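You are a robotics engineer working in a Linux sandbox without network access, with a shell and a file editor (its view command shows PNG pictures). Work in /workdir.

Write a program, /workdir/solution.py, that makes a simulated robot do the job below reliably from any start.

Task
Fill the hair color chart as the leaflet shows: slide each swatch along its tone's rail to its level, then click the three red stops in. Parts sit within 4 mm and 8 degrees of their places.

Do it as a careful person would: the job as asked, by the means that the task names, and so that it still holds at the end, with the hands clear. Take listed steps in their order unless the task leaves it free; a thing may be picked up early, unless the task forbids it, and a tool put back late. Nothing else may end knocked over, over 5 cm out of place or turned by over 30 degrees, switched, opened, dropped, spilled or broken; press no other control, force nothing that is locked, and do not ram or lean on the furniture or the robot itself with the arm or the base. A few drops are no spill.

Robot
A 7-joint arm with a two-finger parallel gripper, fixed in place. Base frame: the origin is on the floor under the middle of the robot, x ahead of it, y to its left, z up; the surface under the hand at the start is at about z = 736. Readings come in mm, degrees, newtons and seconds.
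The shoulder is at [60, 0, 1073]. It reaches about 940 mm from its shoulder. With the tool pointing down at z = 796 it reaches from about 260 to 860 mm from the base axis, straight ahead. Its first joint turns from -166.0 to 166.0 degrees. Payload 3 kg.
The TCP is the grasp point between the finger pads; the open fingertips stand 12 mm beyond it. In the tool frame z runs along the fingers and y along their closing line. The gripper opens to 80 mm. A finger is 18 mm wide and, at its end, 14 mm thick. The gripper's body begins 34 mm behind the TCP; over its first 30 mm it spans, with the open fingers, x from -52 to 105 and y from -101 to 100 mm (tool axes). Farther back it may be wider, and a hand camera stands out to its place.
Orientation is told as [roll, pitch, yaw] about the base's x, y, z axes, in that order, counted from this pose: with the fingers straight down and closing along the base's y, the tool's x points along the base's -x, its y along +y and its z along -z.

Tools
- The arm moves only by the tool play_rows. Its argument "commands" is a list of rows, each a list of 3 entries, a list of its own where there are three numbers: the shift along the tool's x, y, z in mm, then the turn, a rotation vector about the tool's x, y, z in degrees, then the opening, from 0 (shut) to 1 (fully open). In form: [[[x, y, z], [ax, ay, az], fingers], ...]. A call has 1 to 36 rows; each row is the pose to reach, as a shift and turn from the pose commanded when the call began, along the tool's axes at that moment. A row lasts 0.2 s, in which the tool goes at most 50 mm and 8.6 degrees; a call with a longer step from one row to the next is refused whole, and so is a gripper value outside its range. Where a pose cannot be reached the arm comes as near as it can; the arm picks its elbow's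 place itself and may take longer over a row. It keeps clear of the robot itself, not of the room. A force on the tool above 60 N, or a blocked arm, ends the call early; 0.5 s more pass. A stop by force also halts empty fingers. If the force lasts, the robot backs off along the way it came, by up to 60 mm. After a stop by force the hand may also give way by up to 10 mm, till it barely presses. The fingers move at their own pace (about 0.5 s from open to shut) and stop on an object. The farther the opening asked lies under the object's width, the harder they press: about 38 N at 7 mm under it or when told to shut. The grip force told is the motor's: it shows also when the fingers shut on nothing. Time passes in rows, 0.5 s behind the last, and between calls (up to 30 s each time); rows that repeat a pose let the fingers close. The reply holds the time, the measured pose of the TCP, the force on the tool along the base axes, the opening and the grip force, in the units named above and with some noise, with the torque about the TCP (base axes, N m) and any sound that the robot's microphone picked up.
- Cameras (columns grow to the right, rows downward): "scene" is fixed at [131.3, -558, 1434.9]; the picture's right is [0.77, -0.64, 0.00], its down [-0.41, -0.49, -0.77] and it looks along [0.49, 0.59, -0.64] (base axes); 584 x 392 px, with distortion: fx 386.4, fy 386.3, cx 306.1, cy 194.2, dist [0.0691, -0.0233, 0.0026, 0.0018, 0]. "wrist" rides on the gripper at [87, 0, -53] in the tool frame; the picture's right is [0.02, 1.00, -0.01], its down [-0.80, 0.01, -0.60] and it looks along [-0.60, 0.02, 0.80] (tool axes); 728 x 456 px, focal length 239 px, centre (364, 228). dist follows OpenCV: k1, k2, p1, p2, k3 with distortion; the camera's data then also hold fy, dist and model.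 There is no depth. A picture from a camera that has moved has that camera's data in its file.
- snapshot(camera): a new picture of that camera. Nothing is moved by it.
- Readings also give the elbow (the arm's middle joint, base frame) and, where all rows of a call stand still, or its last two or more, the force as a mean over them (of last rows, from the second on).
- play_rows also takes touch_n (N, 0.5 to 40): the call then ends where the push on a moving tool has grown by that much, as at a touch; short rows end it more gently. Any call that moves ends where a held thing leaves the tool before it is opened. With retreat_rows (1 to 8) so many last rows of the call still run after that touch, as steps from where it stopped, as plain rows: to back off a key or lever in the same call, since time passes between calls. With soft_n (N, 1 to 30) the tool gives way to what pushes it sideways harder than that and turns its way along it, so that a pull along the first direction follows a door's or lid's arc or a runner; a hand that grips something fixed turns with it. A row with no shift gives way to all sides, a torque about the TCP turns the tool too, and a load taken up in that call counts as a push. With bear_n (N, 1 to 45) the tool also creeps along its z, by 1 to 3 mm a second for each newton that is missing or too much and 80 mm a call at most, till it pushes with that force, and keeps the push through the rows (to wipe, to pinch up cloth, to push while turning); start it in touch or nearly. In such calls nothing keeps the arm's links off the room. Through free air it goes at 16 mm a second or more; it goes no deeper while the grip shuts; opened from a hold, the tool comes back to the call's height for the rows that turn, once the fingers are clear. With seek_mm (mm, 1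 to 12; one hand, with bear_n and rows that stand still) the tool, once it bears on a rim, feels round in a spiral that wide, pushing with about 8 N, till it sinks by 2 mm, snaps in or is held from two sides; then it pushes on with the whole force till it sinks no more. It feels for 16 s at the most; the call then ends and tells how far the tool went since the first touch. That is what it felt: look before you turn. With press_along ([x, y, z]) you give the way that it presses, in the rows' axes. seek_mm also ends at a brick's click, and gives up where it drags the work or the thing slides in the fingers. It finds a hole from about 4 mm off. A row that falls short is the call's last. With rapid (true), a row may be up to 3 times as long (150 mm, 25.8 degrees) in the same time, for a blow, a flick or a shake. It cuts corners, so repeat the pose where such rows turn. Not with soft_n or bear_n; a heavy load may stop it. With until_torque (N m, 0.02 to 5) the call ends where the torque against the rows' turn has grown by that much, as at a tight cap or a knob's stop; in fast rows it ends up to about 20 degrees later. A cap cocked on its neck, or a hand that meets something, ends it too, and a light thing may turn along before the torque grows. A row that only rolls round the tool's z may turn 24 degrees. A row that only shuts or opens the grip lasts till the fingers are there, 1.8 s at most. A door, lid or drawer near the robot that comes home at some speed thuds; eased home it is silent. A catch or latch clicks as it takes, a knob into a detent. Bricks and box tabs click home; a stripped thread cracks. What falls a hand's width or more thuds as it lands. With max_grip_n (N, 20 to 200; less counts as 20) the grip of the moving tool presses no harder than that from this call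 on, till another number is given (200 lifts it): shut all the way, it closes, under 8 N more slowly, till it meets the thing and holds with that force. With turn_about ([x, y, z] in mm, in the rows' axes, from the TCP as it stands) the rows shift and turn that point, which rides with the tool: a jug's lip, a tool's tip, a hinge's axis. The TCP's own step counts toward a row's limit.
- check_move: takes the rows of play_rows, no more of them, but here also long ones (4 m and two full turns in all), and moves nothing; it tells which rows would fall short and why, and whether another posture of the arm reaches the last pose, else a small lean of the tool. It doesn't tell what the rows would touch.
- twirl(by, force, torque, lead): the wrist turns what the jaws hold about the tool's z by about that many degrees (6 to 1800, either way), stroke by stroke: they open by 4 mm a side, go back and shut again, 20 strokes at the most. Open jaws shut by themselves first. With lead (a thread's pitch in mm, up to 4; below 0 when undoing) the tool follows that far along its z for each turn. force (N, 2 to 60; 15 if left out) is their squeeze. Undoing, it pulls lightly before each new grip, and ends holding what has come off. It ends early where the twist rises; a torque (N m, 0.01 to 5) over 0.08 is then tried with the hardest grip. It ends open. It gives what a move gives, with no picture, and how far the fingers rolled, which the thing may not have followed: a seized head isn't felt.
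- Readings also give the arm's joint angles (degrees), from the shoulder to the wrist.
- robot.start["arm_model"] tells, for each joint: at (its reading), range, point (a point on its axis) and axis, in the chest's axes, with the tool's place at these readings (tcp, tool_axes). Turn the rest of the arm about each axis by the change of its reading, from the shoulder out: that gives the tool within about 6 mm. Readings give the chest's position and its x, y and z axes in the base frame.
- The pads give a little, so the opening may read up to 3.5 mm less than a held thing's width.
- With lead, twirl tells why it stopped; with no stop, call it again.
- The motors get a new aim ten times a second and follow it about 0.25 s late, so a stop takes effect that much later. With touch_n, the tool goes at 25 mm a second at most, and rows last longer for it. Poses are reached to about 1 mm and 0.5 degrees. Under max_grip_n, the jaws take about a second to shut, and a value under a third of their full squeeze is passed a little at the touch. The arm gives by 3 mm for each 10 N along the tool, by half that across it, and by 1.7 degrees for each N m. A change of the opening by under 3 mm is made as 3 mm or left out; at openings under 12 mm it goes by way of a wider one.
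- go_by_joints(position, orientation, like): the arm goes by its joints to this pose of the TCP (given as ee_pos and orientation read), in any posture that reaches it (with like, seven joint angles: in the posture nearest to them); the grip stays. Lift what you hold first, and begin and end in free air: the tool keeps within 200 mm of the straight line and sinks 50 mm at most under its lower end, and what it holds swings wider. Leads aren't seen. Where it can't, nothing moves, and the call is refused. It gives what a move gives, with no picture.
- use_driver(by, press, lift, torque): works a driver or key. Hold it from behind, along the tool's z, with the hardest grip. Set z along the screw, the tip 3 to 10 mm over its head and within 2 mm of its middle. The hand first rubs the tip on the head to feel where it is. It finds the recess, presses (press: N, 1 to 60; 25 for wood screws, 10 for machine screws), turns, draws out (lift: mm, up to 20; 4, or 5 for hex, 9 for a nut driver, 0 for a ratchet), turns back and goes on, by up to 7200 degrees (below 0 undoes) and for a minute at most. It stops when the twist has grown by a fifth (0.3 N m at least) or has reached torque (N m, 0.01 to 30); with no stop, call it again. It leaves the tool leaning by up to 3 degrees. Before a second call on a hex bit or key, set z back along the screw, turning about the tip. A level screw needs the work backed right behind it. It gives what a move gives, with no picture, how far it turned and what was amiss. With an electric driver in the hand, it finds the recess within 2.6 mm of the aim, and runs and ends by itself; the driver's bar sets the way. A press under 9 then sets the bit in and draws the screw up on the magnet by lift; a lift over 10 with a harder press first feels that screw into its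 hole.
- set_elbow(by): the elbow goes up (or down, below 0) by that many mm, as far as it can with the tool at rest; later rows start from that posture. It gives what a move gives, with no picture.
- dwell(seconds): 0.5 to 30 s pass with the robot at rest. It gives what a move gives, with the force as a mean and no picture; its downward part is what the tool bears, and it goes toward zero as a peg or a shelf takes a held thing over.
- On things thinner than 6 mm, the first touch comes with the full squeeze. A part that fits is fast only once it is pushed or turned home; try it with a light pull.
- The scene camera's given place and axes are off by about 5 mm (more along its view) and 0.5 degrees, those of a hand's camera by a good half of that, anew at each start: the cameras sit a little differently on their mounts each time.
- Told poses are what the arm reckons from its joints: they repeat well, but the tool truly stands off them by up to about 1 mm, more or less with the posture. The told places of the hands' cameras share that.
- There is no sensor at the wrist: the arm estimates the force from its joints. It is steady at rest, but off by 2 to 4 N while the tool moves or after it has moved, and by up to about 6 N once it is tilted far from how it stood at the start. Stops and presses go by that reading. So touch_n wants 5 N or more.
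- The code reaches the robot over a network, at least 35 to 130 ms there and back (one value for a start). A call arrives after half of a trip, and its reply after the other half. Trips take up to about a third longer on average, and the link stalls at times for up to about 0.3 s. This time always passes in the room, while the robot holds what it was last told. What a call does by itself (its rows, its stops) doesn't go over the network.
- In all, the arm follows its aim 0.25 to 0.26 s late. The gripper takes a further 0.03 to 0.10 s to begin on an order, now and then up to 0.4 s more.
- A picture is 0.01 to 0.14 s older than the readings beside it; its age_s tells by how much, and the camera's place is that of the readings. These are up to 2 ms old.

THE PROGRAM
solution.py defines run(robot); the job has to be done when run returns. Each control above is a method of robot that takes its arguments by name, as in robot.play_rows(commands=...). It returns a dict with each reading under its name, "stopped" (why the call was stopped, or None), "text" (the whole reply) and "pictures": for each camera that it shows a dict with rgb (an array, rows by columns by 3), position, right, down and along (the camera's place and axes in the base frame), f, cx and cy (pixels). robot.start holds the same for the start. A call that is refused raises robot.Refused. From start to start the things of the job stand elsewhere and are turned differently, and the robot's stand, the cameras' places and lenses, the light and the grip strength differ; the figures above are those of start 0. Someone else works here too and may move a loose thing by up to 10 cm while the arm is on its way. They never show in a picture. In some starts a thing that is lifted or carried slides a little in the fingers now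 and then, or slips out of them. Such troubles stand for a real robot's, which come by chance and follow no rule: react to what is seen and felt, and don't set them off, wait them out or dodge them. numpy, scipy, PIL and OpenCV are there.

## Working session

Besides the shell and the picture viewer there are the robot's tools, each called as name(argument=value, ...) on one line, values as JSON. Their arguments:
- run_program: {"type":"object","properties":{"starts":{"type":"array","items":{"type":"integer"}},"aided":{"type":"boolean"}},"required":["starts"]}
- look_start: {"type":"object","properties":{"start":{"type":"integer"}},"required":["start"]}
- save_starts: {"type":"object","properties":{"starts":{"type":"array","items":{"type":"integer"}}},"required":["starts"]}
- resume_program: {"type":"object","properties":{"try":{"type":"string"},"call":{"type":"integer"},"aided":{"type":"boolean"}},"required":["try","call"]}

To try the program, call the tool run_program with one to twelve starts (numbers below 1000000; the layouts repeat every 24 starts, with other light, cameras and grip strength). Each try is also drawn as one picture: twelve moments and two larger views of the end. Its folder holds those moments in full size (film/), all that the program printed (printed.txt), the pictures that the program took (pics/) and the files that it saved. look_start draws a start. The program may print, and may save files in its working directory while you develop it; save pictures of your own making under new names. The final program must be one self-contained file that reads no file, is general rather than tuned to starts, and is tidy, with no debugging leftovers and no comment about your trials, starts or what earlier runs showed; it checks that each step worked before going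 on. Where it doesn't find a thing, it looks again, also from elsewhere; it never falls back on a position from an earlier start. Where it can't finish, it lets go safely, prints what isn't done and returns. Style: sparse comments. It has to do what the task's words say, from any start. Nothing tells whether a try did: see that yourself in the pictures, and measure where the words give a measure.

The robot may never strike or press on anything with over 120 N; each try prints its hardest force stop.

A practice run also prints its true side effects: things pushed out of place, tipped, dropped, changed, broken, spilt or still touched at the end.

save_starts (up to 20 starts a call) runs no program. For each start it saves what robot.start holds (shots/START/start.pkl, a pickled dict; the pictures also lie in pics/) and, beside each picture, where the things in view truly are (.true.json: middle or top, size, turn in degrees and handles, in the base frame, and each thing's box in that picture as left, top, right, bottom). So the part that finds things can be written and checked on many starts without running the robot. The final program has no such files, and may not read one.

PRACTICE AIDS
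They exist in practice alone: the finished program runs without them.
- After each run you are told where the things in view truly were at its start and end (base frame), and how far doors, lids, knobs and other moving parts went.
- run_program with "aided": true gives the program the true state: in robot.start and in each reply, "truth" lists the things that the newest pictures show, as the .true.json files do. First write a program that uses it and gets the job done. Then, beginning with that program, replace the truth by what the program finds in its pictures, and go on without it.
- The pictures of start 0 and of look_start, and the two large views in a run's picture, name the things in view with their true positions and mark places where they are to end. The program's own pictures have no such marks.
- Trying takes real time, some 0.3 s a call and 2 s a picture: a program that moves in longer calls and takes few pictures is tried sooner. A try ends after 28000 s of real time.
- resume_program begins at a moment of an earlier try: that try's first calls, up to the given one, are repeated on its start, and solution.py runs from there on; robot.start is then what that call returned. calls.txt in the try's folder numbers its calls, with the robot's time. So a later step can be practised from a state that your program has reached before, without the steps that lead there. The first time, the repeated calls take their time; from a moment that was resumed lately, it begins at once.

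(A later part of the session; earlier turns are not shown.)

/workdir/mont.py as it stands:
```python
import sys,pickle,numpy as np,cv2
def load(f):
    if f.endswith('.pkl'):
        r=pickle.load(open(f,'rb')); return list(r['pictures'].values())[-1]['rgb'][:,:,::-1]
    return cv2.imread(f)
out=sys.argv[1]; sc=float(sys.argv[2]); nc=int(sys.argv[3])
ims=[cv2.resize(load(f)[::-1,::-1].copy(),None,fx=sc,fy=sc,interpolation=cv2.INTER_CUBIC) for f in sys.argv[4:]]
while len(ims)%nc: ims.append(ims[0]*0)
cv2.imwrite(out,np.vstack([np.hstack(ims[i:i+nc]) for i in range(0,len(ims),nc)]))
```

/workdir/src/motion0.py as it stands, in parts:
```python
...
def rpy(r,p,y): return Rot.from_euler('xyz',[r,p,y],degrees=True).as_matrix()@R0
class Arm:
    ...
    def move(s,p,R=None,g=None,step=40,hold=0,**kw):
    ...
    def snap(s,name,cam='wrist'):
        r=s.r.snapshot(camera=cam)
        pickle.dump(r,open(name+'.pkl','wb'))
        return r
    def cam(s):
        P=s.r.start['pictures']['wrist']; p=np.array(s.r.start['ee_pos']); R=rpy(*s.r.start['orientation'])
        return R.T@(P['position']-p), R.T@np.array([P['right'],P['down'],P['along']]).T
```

View /workdir/v/a.png

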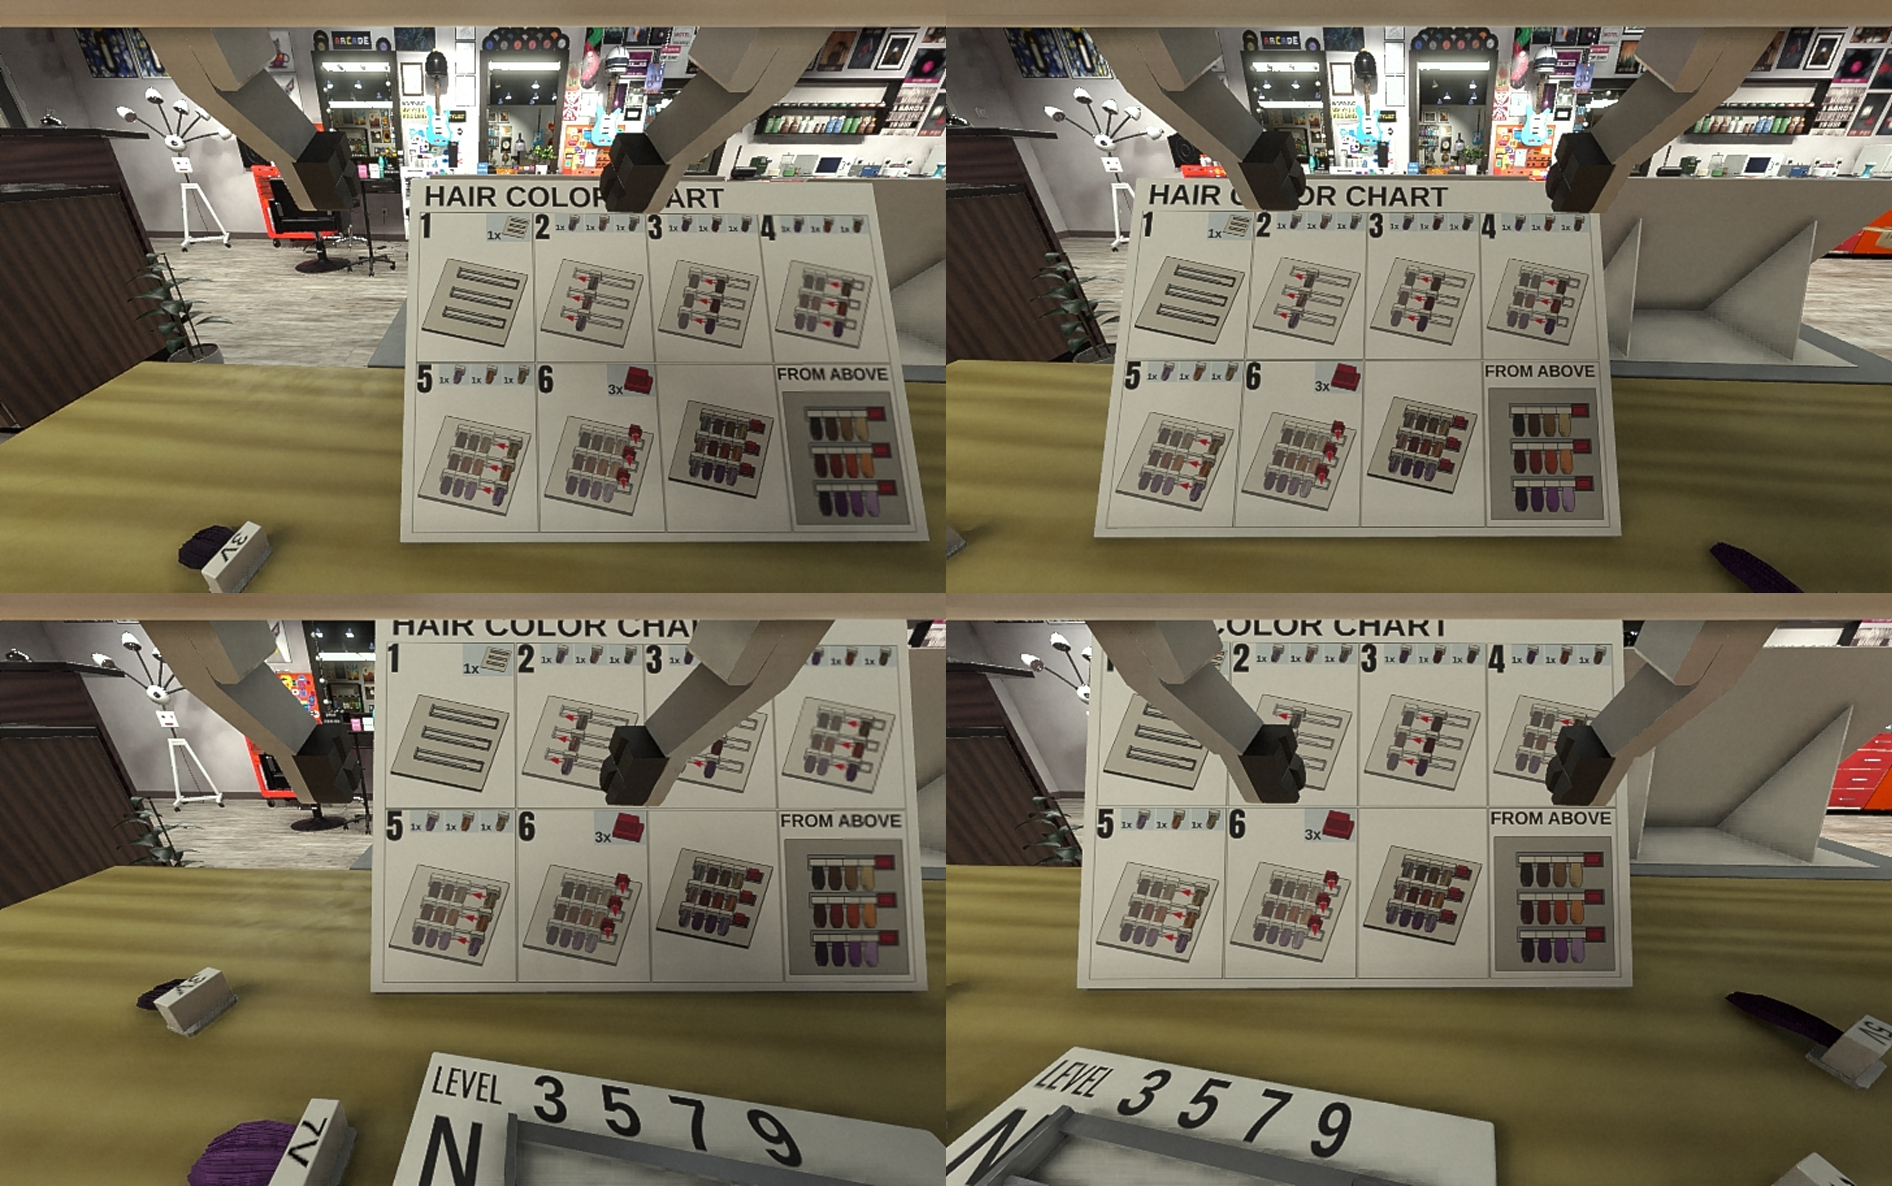

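View /workdir/v/b.png

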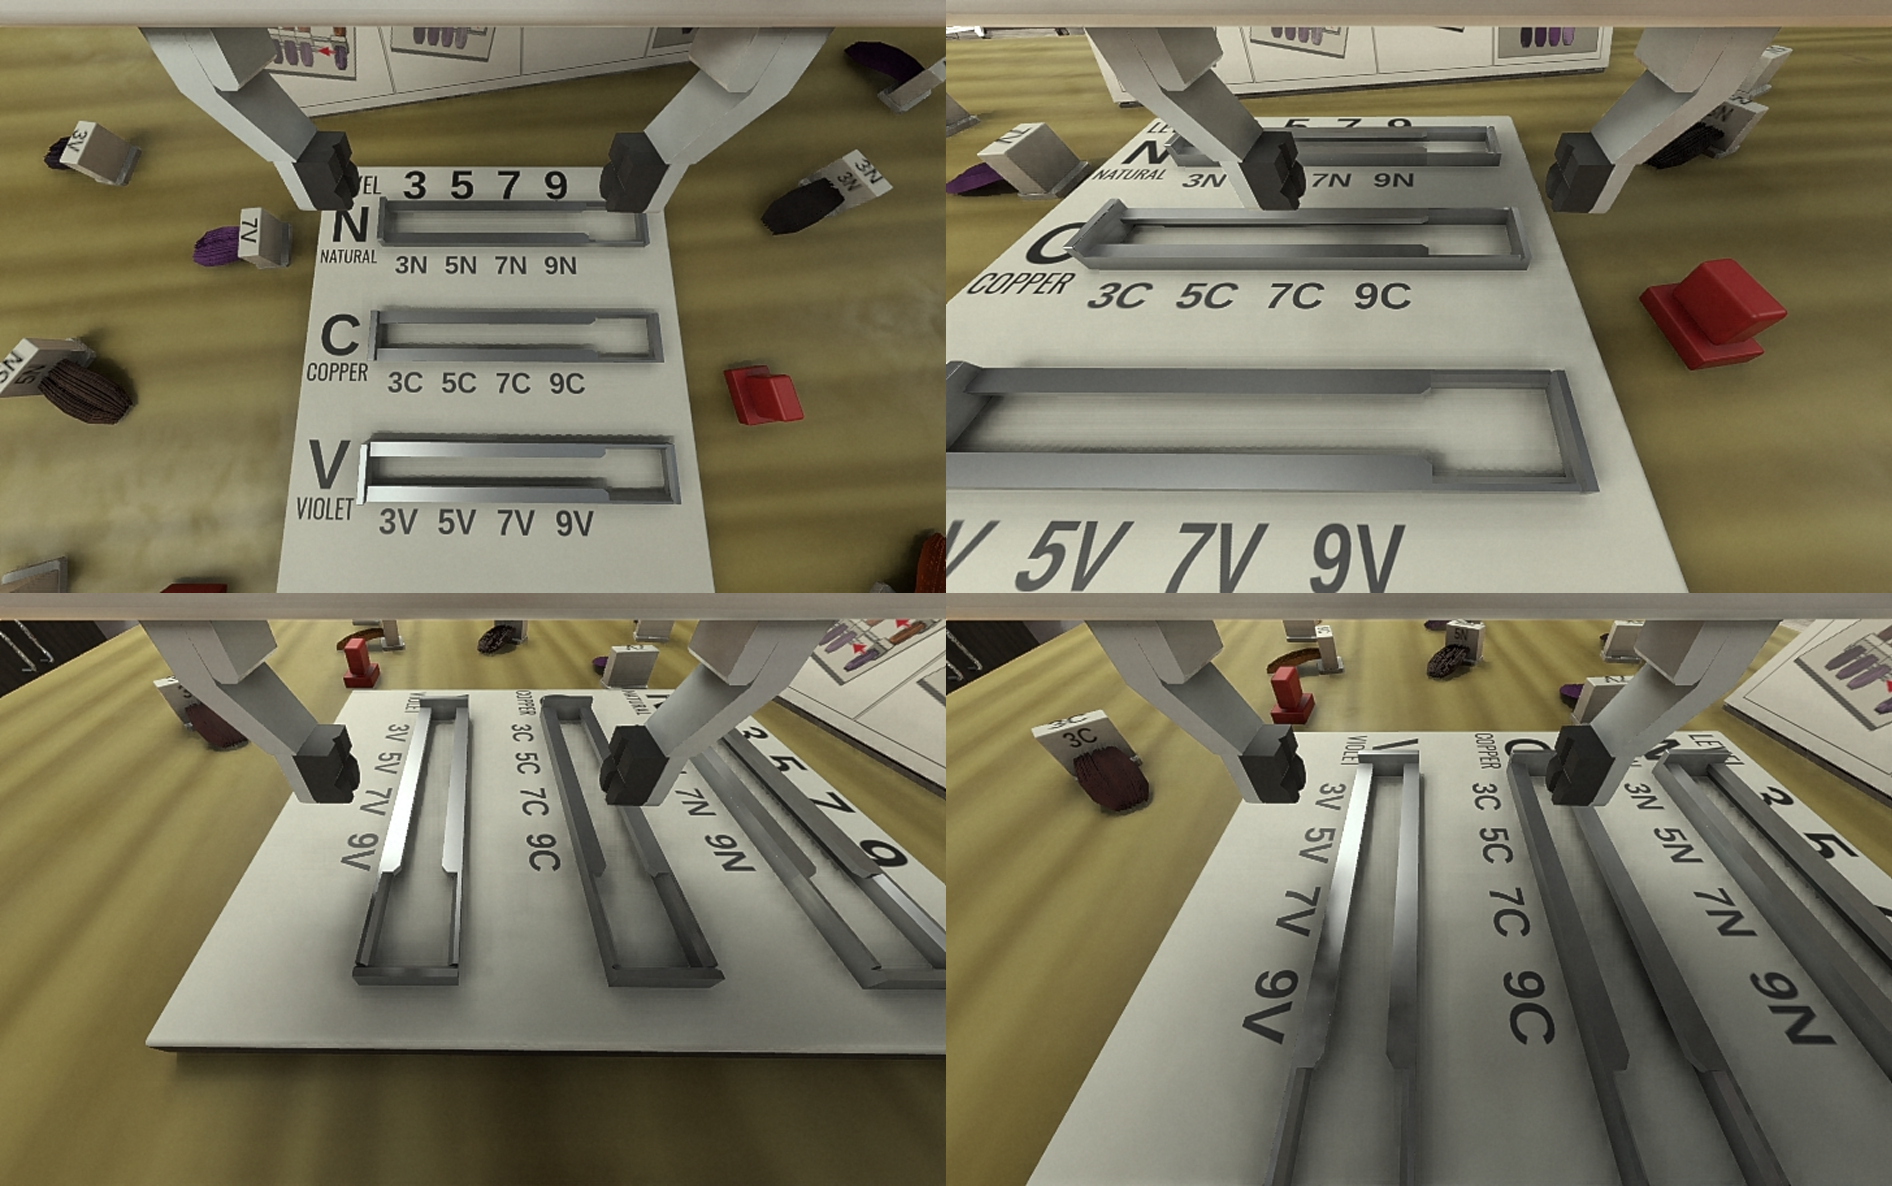

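```bash
cd /workdir; d=runs/004_start0; python3 mont.py v/a.png 1.3 2 $d/s{0,1,2}.pkl $d/b2.pkl; python3 -c "
import cv2,pickle
im=pickle.load(open('$d/leaf3.pkl','rb'))['pictures']['wrist']['rgb'][::-1,::-1,::-1]
cv2.imwrite('v/b.png',cv2.resize(im[160:310,100:530],None,fx=4,fy=4,interpolation=cv2.INTER_CUBIC))"
```

```text
(no output)
```

View /workdir/v/a.png

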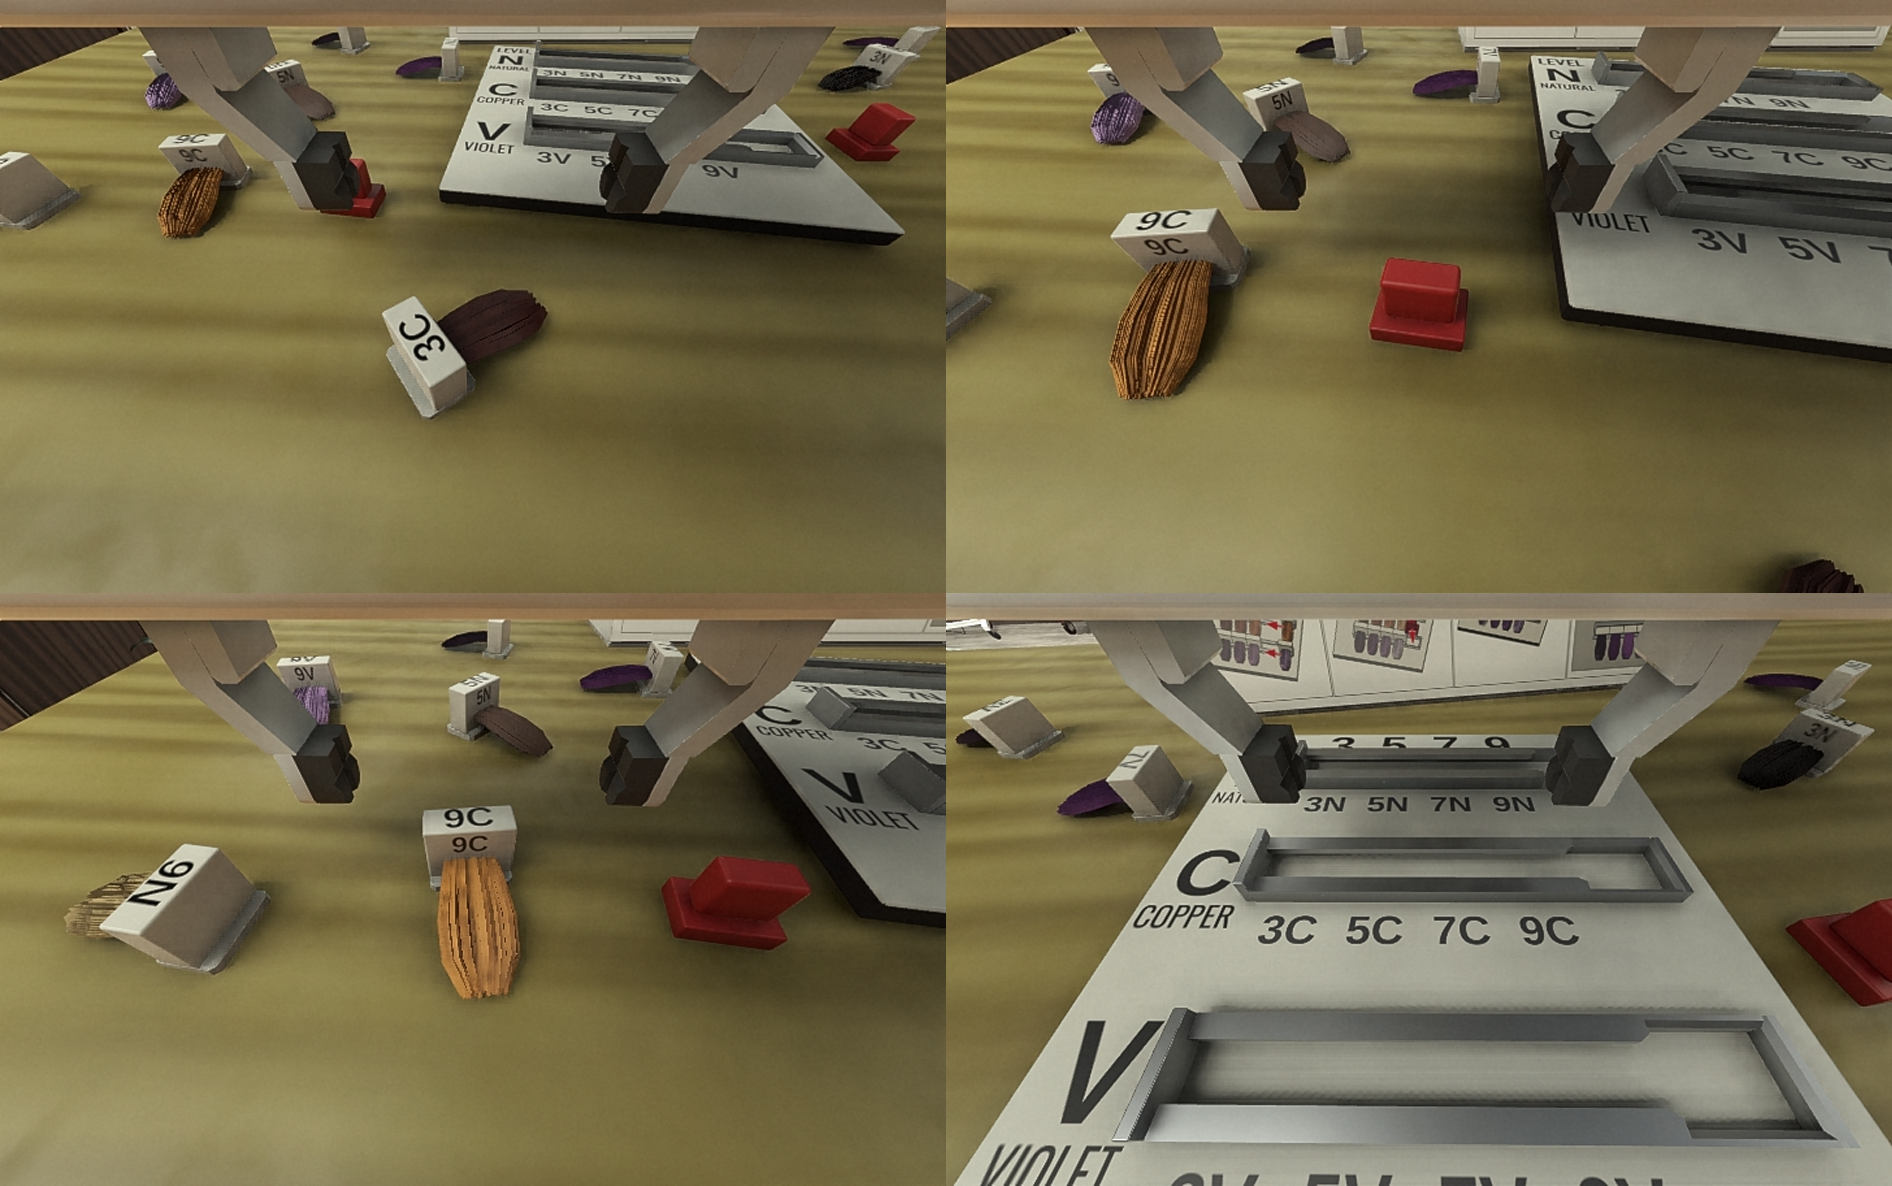

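View /workdir/v/b.png

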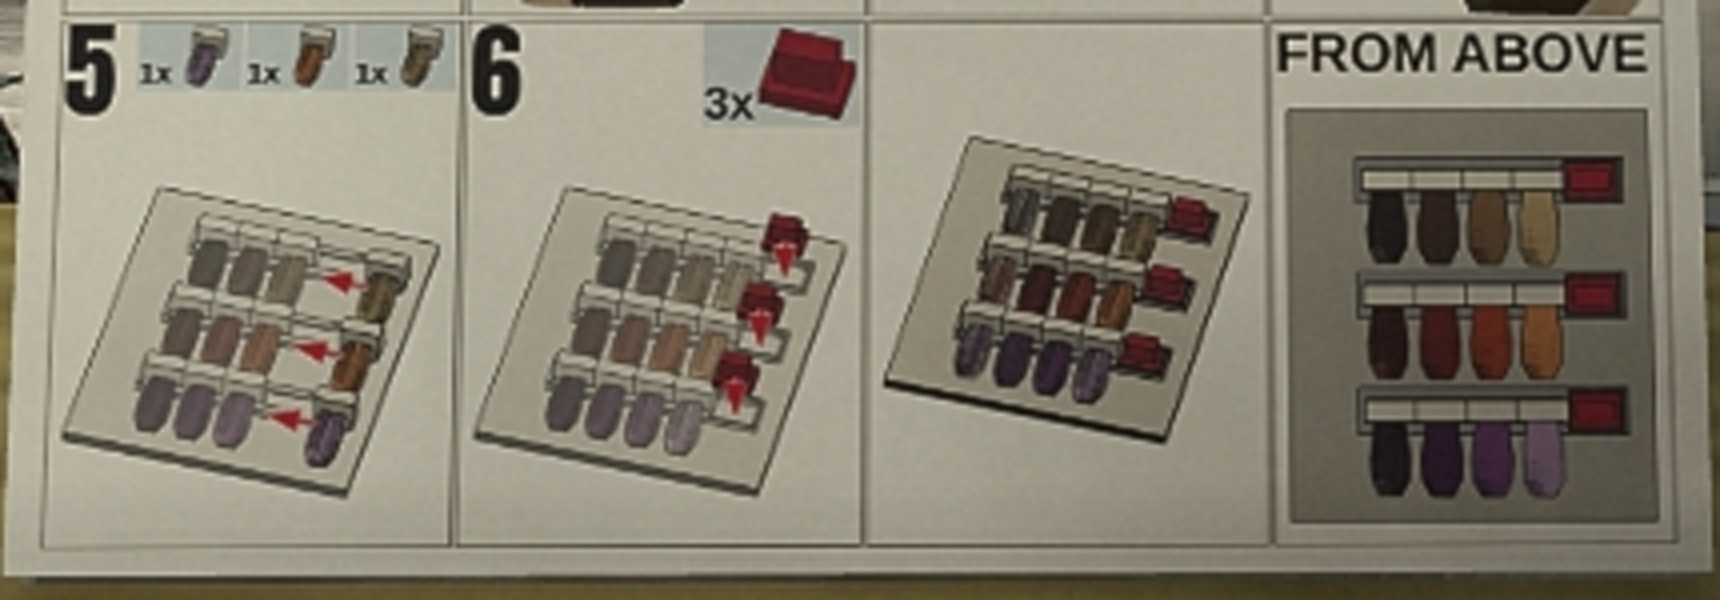

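save_starts(starts=[24,25,26,27,28,29,30,31,32,33,34,35,41,42,44,48,72,96,58,65])

```text
shots/24: start.pkl, pics/000_scene.true.json, pics/000_wrist.true.json
shots/25: start.pkl, pics/000_scene.true.json, pics/000_wrist.true.json
shots/26: start.pkl, pics/000_scene.true.json, pics/000_wrist.true.json
shots/27: start.pkl, pics/000_scene.true.json, pics/000_wrist.true.json
shots/28: start.pkl, pics/000_scene.true.json, pics/000_wrist.true.json
shots/29: start.pkl, pics/000_scene.true.json, pics/000_wrist.true.json
shots/30: start.pkl, pics/000_scene.true.json, pics/000_wrist.true.json
shots/31: start.pkl, pics/000_scene.true.json, pics/000_wrist.true.json
shots/32: start.pkl, pics/000_scene.true.json, pics/000_wrist.true.json
shots/33: start.pkl, pics/000_scene.true.json, pics/000_wrist.true.json
shots/34: start.pkl, pics/000_scene.true.json, pics/000_wrist.true.json
shots/35: start.pkl, pics/000_scene.true.json, pics/000_wrist.true.json
shots/41: start.pkl, pics/000_scene.true.json, pics/000_wrist.true.json
shots/42: start.pkl, pics/000_scene.true.json, pics/000_wrist.true.json
shots/44: start.pkl, pics/000_scene.true.json, pics/000_wrist.true.json
shots/48: start.pkl, pics/000_scene.true.json, pics/000_wrist.true.json
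shots/72: start.pkl, pics/000_scene.true.json, pics/000_wrist.true.json
shots/96: start.pkl, pics/000_scene.true.json, pics/000_wrist.true.json
shots/58: start.pkl, pics/000_scene.true.json, pics/000_wrist.true.json
shots/65: start.pkl, pics/000_scene.true.json, pics/000_wrist.true.json
```

```bash
cd /workdir; cat > tl.py <<'EOF'
import json,pickle,numpy as np,os
def things(s):
    d={}
    for c in ['scene','wrist']:
        for t in json.load(open(f'/workdir/shots/{s}/pics/000_{c}.true.json'))['things']:
            d[tuple(t['centre'])]=t
    return list(d.values())
def start(s): return pickle.load(open(f'/workdir/shots/{s}/start.pkl','rb'))
def allstarts(): return sorted([int(x) for x in os.listdir('/workdir/shots')],key=lambda s:(s%24,s))
EOF
python3 -c "
from tl import *
for s in allstarts():
    T=things(s); b=T[0]
    P=[]
    for t in T[1:]:
        c=np.array(t['centre'][:2]); a=np.radians(t['yaw'])
        if 'swatch' in t['name']: c=c+np.array([-np.sin(a),np.cos(a)])*23.5*t['size'][1]/65
        P.append(c)
    P=np.array(P); r=np.hypot(P[:,0]-60,P[:,1])
    D=np.linalg.norm(P[:,None]-P[None],axis=2)+np.eye(len(P))*1e4
    print(s%24,s,b['centre'],b['size'],b['yaw'],len(T),np.sort(r)[[0,-4,-3,-2,-1]].round(),D.min().round(),T[1]['centre'],T[1]['yaw'])
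"
```

```text
0 0 [647.0, 99.0, 748.0] [230.0, 260.0, 24.0] -99.0 16 [368. 723. 774. 813. 839.] 92.0 [718.0, -132.0, 749.0] -159.0
0 24 [647.0, 99.0, 748.0] [230.0, 260.0, 24.0] -99.0 16 [368. 723. 774. 813. 839.] 92.0 [718.0, -132.0, 749.0] -159.0
0 48 [647.0, 99.0, 748.0] [230.0, 260.0, 24.0] -99.0 16 [368. 723. 774. 813. 839.] 92.0 [718.0, -132.0, 749.0] -159.0
0 72 [647.0, 99.0, 748.0] [230.0, 260.0, 24.0] -99.0 16 [368. 723. 774. 813. 839.] 92.0 [718.0, -132.0, 749.0] -159.0
0 96 [647.0, 99.0, 748.0] [230.0, 260.0, 24.0] -99.0 16 [368. 723. 774. 813. 839.] 92.0 [718.0, -132.0, 749.0] -159.0
1 1 [649.0, 161.0, 749.0] [237.0, 268.0, 25.0] -99.0 16 [358. 711. 729. 745. 877.] 61.0 [636.0, 382.0, 750.0] 112.0
1 25 [649.0, 161.0, 749.0] [237.0, 268.0, 25.0] -99.0 16 [358. 711. 729. 745. 877.] 61.0 [636.0, 382.0, 750.0] 112.0
2 2 [658.0, 30.0, 761.0] [230.0, 260.0, 24.0] -103.0 16 [342. 692. 718. 756. 827.] 51.0 [718.0, 224.0, 762.0] 27.0
2 26 [658.0, 30.0, 761.0] [230.0, 260.0, 24.0] -103.0 16 [342. 692. 718. 756. 827.] 51.0 [718.0, 224.0, 762.0] 27.0
3 3 [657.0, -56.0, 746.0] [249.0, 281.0, 26.0] -95.0 16 [351. 738. 743. 758. 805.] 84.0 [626.0, 135.0, 747.0] -120.0
3 27 [657.0, -56.0, 746.0] [249.0, 281.0, 26.0] -95.0 16 [351. 738. 743. 758. 805.] 84.0 [626.0, 135.0, 747.0] -120.0
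4 4 [700.0, 146.0, 744.0] [217.0, 245.0, 23.0] -101.0 16 [330. 754. 768. 811. 860.] 55.0 [591.0, -99.0, 745.0] -86.0
4 28 [700.0, 145.0, 744.0] [217.0, 245.0, 23.0] -101.0 16 [330. 754. 768. 811. 860.] 55.0 [591.0, -99.0, 745.0] -86.0
5 5 [636.0, -67.0, 747.0] [243.0, 275.0, 25.0] -99.0 16 [365. 688. 697. 759. 823.] 86.0 [657.0, -316.0, 748.0] -147.0
5 29 [636.0, -67.0, 747.0] [243.0, 275.0, 25.0] -99.0 16 [365. 688. 697. 759. 823.] 86.0 [657.0, -316.0, 748.0] -147.0
6 6 [644.0, 54.0, 744.0] [221.0, 250.0, 23.0] -76.0 16 [323. 696. 728. 751. 832.] 73.0 [628.0, -321.0, 745.0] -24.0
6 30 [644.0, 54.0, 744.0] [221.0, 250.0, 23.0] -76.0 16 [323. 696. 728. 751. 832.] 73.0 [628.0, -321.0, 745.0] -24.0
7 7 [663.0, 116.0, 745.0] [232.0, 262.0, 24.0] -101.0 16 [420. 688. 707. 758. 877.] 49.0 [582.0, -61.0, 746.0] 171.0
7 31 [663.0, 116.0, 745.0] [232.0, 262.0, 24.0] -101.0 16 [420. 688. 707. 758. 877.] 49.0 [582.0, -61.0, 746.0] 171.0
8 8 [497.0, 488.0, 760.0] [213.0, 241.0, 22.0] 116.0 16 [342. 749. 769. 778. 831.] 55.0 [119.0, 543.0, 761.0] 25.0
8 32 [497.0, 488.0, 760.0] [213.0, 241.0, 22.0] 116.0 16 [342. 749. 768. 778. 831.] 55.0 [119.0, 543.0, 761.0] 25.0
9 9 [523.0, 452.0, 750.0] [230.0, 260.0, 24.0] -44.0 16 [432. 749. 760. 776. 831.] 61.0 [692.0, 267.0, 750.0] -142.0
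9 33 [523.0, 452.0, 750.0] [230.0, 260.0, 24.0] -44.0 16 [432. 749. 759. 776. 831.] 61.0 [692.0, 268.0, 750.0] -142.0
10 10 [463.0, 509.0, 752.0] [239.0, 270.0, 25.0] -32.0 16 [459. 788. 831. 838. 873.] 73.0 [692.0, 371.0, 753.0] -113.0
10 34 [463.0, 508.0, 752.0] [239.0, 270.0, 25.0] -32.0 16 [459. 788. 831. 838. 873.] 74.0 [692.0, 371.0, 753.0] -113.0
10 58 [463.0, 508.0, 752.0] [239.0, 270.0, 25.0] -32.0 16 [459. 788. 831. 838. 873.] 74.0 [692.0, 371.0, 753.0] -113.0
11 11 [581.0, 155.0, 744.0] [218.0, 247.0, 23.0] -177.0 16 [364. 723. 818. 830. 837.] 75.0 [376.0, 356.0, 745.0] -173.0
11 35 [581.0, 155.0, 744.0] [218.0, 247.0, 23.0] -177.0 16 [364. 723. 818. 830. 837.] 75.0 [376.0, 356.0, 745.0] -173.0
12 12 [560.0, 128.0, 757.0] [213.0, 241.0, 22.0] -94.0 16 [384. 742. 752. 781. 785.] 78.0 [368.0, 326.0, 758.0] -67.0
13 13 [659.0, -66.0, 748.0] [227.0, 256.0, 24.0] -102.0 16 [321. 767. 773. 828. 829.] 88.0 [556.0, 385.0, 749.0] 166.0
14 14 [440.0, 504.0, 745.0] [213.0, 241.0, 22.0] -44.0 16 [368. 685. 723. 771. 774.] 77.0 [620.0, 310.0, 746.0] -133.0
15 15 [644.0, 196.0, 752.0] [218.0, 246.0, 23.0] -82.0 16 [372. 696. 769. 807. 808.] 69.0 [727.0, 437.0, 753.0] 9.0
16 16 [655.0, -15.0, 761.0] [231.0, 262.0, 24.0] -98.0 16 [374. 666. 705. 724. 750.] 57.0 [454.0, -235.0, 762.0] -33.0
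17 17 [475.0, 529.0, 750.0] [221.0, 250.0, 23.0] -59.0 16 [396. 781. 795. 857. 875.] 66.0 [410.0, 719.0, 750.0] -173.0
17 41 [475.0, 529.0, 750.0] [221.0, 250.0, 23.0] -59.0 16 [396. 781. 795. 857. 875.] 66.0 [410.0, 719.0, 750.0] -173.0
17 65 [475.0, 529.0, 750.0] [221.0, 250.0, 23.0] -59.0 16 [396. 781. 795. 857. 875.] 66.0 [410.0, 719.0, 750.0] -173.0
18 18 [633.0, -33.0, 744.0] [222.0, 251.0, 23.0] 3.0 16 [349. 679. 697. 725. 764.] 47.0 [357.0, -282.0, 745.0] -68.0
18 42 [633.0, -33.0, 744.0] [222.0, 251.0, 23.0] 3.0 16 [349. 679. 697. 725. 764.] 45.0 [357.0, -282.0, 745.0] -68.0
19 19 [661.0, 38.0, 753.0] [228.0, 258.0, 24.0] -82.0 16 [354. 686. 726. 775. 883.] 56.0 [407.0, -79.0, 754.0] -6.0
20 20 [646.0, 83.0, 747.0] [236.0, 267.0, 25.0] 97.0 16 [354. 736. 758. 803. 837.] 64.0 [515.0, -172.0, 748.0] -33.0
20 44 [646.0, 83.0, 747.0] [236.0, 267.0, 25.0] 97.0 16 [354. 736. 758. 803. 837.] 64.0 [515.0, -172.0, 748.0] -33.0
21 21 [679.0, 78.0, 759.0] [233.0, 263.0, 24.0] -101.0 16 [376. 748. 780. 828. 874.] 87.0 [762.0, 455.0, 760.0] 55.0
22 22 [458.0, 482.0, 754.0] [234.0, 264.0, 24.0] -35.0 16 [406. 772. 806. 830. 830.] 70.0 [607.0, 236.0, 755.0] 4.0
23 23 [632.0, 85.0, 756.0] [246.0, 278.0, 26.0] -96.0 16 [362. 693. 699. 706. 743.] 50.0 [721.0, 311.0, 757.0] 119.0
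```

```bash
cd /workdir; cat src/motion0.py - > solution.py <<'EOF'
def run(robot):
    a=Arm(robot)
    tc,Rc=a.cam()
    def view(name,target,yaw,pitch,dist,ahead=15):
        R=rpy(0,pitch,yaw)
        d=R@Rc@np.array([0,-np.sin(np.radians(ahead)),np.cos(np.radians(ahead))])
        p=np.array(target)-d*dist-R@tc
        if p[2]<782: print('LOW',name,p); p=p-d*(782-p[2])/(-d[2])
        a.move(p,R,hold=1); a.snap(name)
    B=np.array([647,99,744.]); ex=np.array([np.cos(np.radians(-99)),np.sin(np.radians(-99)),0]); ey=np.cross([0,0,1],ex)
    a.move([600,100,900],rpy(0,0,0))
    i=0
    for yaw,pitch,dist in [(-9,20,220),(-9,0,200),(40,10,200),(81,10,200),(130,0,230),(81,0,170),(-50,10,200),(-95,10,200),(-9,20,300)]:
        view(f'B{i}',B,yaw,pitch,dist); i+=1
    for y in (-60,20,100):
        for x in (-75,0,75):
            view(f'B{i}',B+ex*x+ey*y,-9,5,100,25); i+=1
    for y in (-55,15,85):
        view(f'B{i}',B+ex*80+ey*y,81,0,100,25); i+=1
    view(f'B{i}',B+ex*80+ey*-55,81,-15,120,0); i+=1
    view(f'B{i}',B+ex*80+ey*-55,-95,0,110,10); i+=1
    S=np.array([447-23.5*np.sin(np.radians(36)),210+23.5*np.cos(np.radians(36)),750])
    for j,(yaw,pitch) in enumerate([(-54,0),(-10,0),(36,0),(36,-20),(80,0),(126,0),(126,-20),(216-50,0)]):
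        view(f'S{j}',S,yaw,pitch,90,15)
    a.move(a.p,rpy(0,0,80))
    S=np.array([536,281,750])
    for j,(yaw,pitch) in enumerate([(82,0),(82,-20),(40,0),(-8,0),(-8,-20)]):
        view(f'T{j}',S,yaw,pitch,90,15)
    a.move([580,100,830],rpy(0,0,0),g=0,hold=5); a.snap('F0')
    a.move([580,100,830],rpy(0,0,0),g=0.35,hold=5); a.snap('F1'); a.snap('F1s','scene')
    a.move([330,-330,1100],rpy(0,0,50),g=0.35,hold=2); a.snap('F2s','scene')
    a.move([260,-400,1270],rpy(0,0,50),g=0.35,hold=2); a.snap('F3s','scene')
    a.move([260,-400,1270],rpy(0,0,-40),g=0.35,hold=2); a.snap('F4s','scene')
    print(robot.check_move(commands=[[[-700,0,0],[0,0,0],1]]))
EOF
```

```text
(no output)
```

run_program(starts=[0])

```text
start 0: the program ran to its end; ended at 92 s after 86 calls; force stops 0; side effects: none; picture: runs/006_start0/film.png
truly, at the start (base frame, mm): color chart board middle [647.0, 99.0, 748.0], turned -99.0 degrees; hair swatch middle [718.0, -132.0, 749.0], turned -159.0 degrees; hair swatch middle [447.0, 210.0, 749.0], turned 36.0 degrees; hair swatch middle [830.0, 370.0, 749.0], turned 163.0 degrees; hair swatch middle [666.0, 353.0, 749.0], turned -40.0 degrees; hair swatch middle [372.0, -146.0, 749.0], turned -124.0 degrees; hair swatch middle [816.0, -233.0, 749.0], turned 115.0 degrees; hair swatch middle [589.0, -238.0, 749.0], turned -116.0 degrees; hair swatch middle [491.0, -112.0, 749.0], turned 36.0 degrees; hair swatch middle [744.0, 257.0, 749.0], turned 177.0 degrees; hair swatch middle [532.0, 479.0, 749.0], turned 171.0 degrees; hair swatch middle [538.0, 368.0, 749.0], turned -84.0 degrees; hair swatch middle [692.0, 477.0, 749.0], turned -80.0 degrees; rail stop middle [507.0, -366.0, 749.0], turned 83.0 degrees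; rail stop middle [536.0, 281.0, 749.0], turned 82.0 degrees; rail stop middle [602.0, -55.0, 749.0], turned 0.0 degrees
truly, at the end (base frame, mm): color chart board middle [647.0, 99.0, 748.0], turned -99.0 degrees; hair swatch middle [718.0, -132.0, 749.0], turned -159.0 degrees; hair swatch middle [447.0, 210.0, 749.0], turned 36.0 degrees; hair swatch middle [372.0, -146.0, 749.0], turned -124.0 degrees; hair swatch middle [816.0, -233.0, 749.0], turned 115.0 degrees; hair swatch middle [589.0, -238.0, 749.0], turned -116.0 degrees; hair swatch middle [491.0, -112.0, 749.0], turned 36.0 degrees; hair swatch middle [532.0, 479.0, 749.0], turned 171.0 degrees; hair swatch middle [538.0, 368.0, 749.0], turned -84.0 degrees; hair swatch middle [692.0, 477.0, 749.0], turned -80.0 degrees; rail stop middle [507.0, -366.0, 749.0], turned 83.0 degrees; rail stop middle [536.0, 281.0, 749.0], turned 82.0 degrees; rail stop middle [602.0, -55.0, 749.0], turned 0.0 degrees
 779.27440824]
move [383.2 242.6 782. ] -> [383.2, 242.9, 782.5] [0.0, 0.0, 166.1] [1.3, -1.3, -0.4] [0.05, 0.21, 0.01] 80.0 0.1 None [7.0, 18.6, 22.8, 151.8, -33.3, 13.1, -104.7] []
move [383.2 242.6 782. ] -> [383.8, 242.8, 781.4] [0.1, 0.1, 79.9] [-0.2, 2.0, -1.3] [-0.25, 0.03, -0.09] 80.0 0.0 None [26.1, 16.8, 8.0, 153.2, -12.6, 10.6, -33.8] []
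LOW T0 [544.42239875 333.1890274  779.27440824]
move [544.3 332.1 782. ] -> [544.5, 332.1, 781.4] [0.1, 0.0, 82.0] [-0.2, -0.2, -0.9] [-0.05, 0.06, -0.07] 80.0 0.1 None [25.7, 34.5, 8.2, 117.6, -9.6, 28.6, -41.1] []
move [542.6 320.1 795.6] -> [542.5, 320.3, 795.3] [-0.1, -20.1, 81.8] [-0.3, 1.3, -1.9] [-0.18, 0.03, 0.03] 80.0 0.0 None [1.4, 34.7, 29.1, 128.0, 4.0, 9.7, -61.2] []
LOW T2 [577.1803376  314.14832087 779.27440824]
move [576.4 313.4 782. ] -> [576.9, 313.9, 782.1] [0.0, 0.0, 39.9] [-1.0, 0.7, -1.5] [-0.18, -0.04, -0.1] 80.0 0.1 None [33.2, 36.0, -1.9, 113.8, 2.3, 30.1, -10.2] []
LOW T3 [588.1890274  272.57760125 779.27440824]
move [587.1 272.7 782. ] -> [586.9, 272.5, 782.1] [-0.1, 0.0, -8.0] [0.7, 0.0, -1.0] [-0.12, 0.09, -0.05] 80.0 0.1 None [40.2, 35.6, -12.3, 116.1, 14.3, 29.7, 25.7] []
move [575.1 274.4 795.6] -> [574.8, 274.5, 795.7] [-0.2, -20.0, -8.1] [1.4, 0.9, 0.6] [-0.12, 0.34, 0.01] 80.0 0.2 None [58.9, 34.9, -27.0, 128.7, 6.8, 5.4, 39.6] []
move [580. 100. 830.] -> [579.9, 99.9, 829.5] [0.0, -0.1, -0.2] [0.3, 1.0, -1.0] [-0.16, 0.12, 0.06] 0.0 19.0 None [23.6, 21.5, -11.9, 131.3, 9.3, 27.9, 4.5] []
move [580. 100. 830.] -> [579.9, 99.9, 829.5] [0.0, -0.1, -0.2] [0.2, 0.9, -1.2] [-0.14, 0.11, 0.06] 28.1 0.0 None [23.6, 21.5, -11.9, 131.3, 9.3, 27.9, 4.5] []
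move [ 330. -330. 1100.] -> [330.5, -329.8, 1099.8] [-0.2, 0.1, 50.1] [0.2, 0.2, -1.3] [-0.02, 0.15, 0.01] 28.1 0.0 None [-1.2, -31.8, -43.5, 136.8, -23.0, 68.9, -81.5] []
move [ 260. -400. 1270.] -> [260.3, -399.2, 1269.7] [0.1, 0.0, 50.0] [-0.2, -0.2, -1.2] [-0.04, 0.03, -0.03] 28.1 0.0 None [-1.2, -31.2, -45.3, 108.7, -21.6, 94.1, -93.7] []
move [ 260. -400. 1270.] -> [261.2, -400.2, 1269.6] [0.1, 0.3, -40.2] [0.3, 1.0, -0.9] [-0.12, 0.12, 0.08] 28.1 0.1 None [-20.9, -23.6, -33.0, 109.2, -12.5, 91.2, -11.7] []
{'stopped': None, 'text': 'would fall short: row 1 (row 1: the arm is stretched; short by 451.0 mm and 0.0 degrees; no clear posture reaches the last pose from here)', 'would fall short': 'row 1 (row 1: the arm is stretched; short by 451.0 mm and 0.0 degrees; no clear posture reaches the last pose from here)', 'pictures': {}}
```

```bash
cd /workdir; d=runs/006_start0; python3 - <<EOF
import cv2,pickle,numpy as np
def L(n): return list(pickle.load(open('$d/'+n+'.pkl','rb'))['pictures'].values())[0]['rgb'][:,:,::-1]
ims=[cv2.resize(L(n)[::-1,::-1][200:400,230:500],None,fx=1.75,fy=1.75,interpolation=cv2.INTER_CUBIC) for n in 'S0 S1 S2 S3 S4 S5 S6 S7 T0 T1 T2 T4'.split()]
cv2.imwrite('v/a.png',np.vstack([np.hstack(ims[i:i+4]) for i in (0,4,8)]))
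ims=[cv2.resize(L(n)[::-1,::-1][0:220,200:528],(876,588),interpolation=cv2.INTER_CUBIC) for n in ['F0','F1']]+[cv2.resize(L(n),(876,588),interpolation=cv2.INTER_CUBIC) for n in ['F3s','F4s']]
cv2.imwrite('v/b.png',np.vstack([np.hstack(ims[i:i+2]) for i in (0,2)]))
EOF
```

```text
(no output)
```

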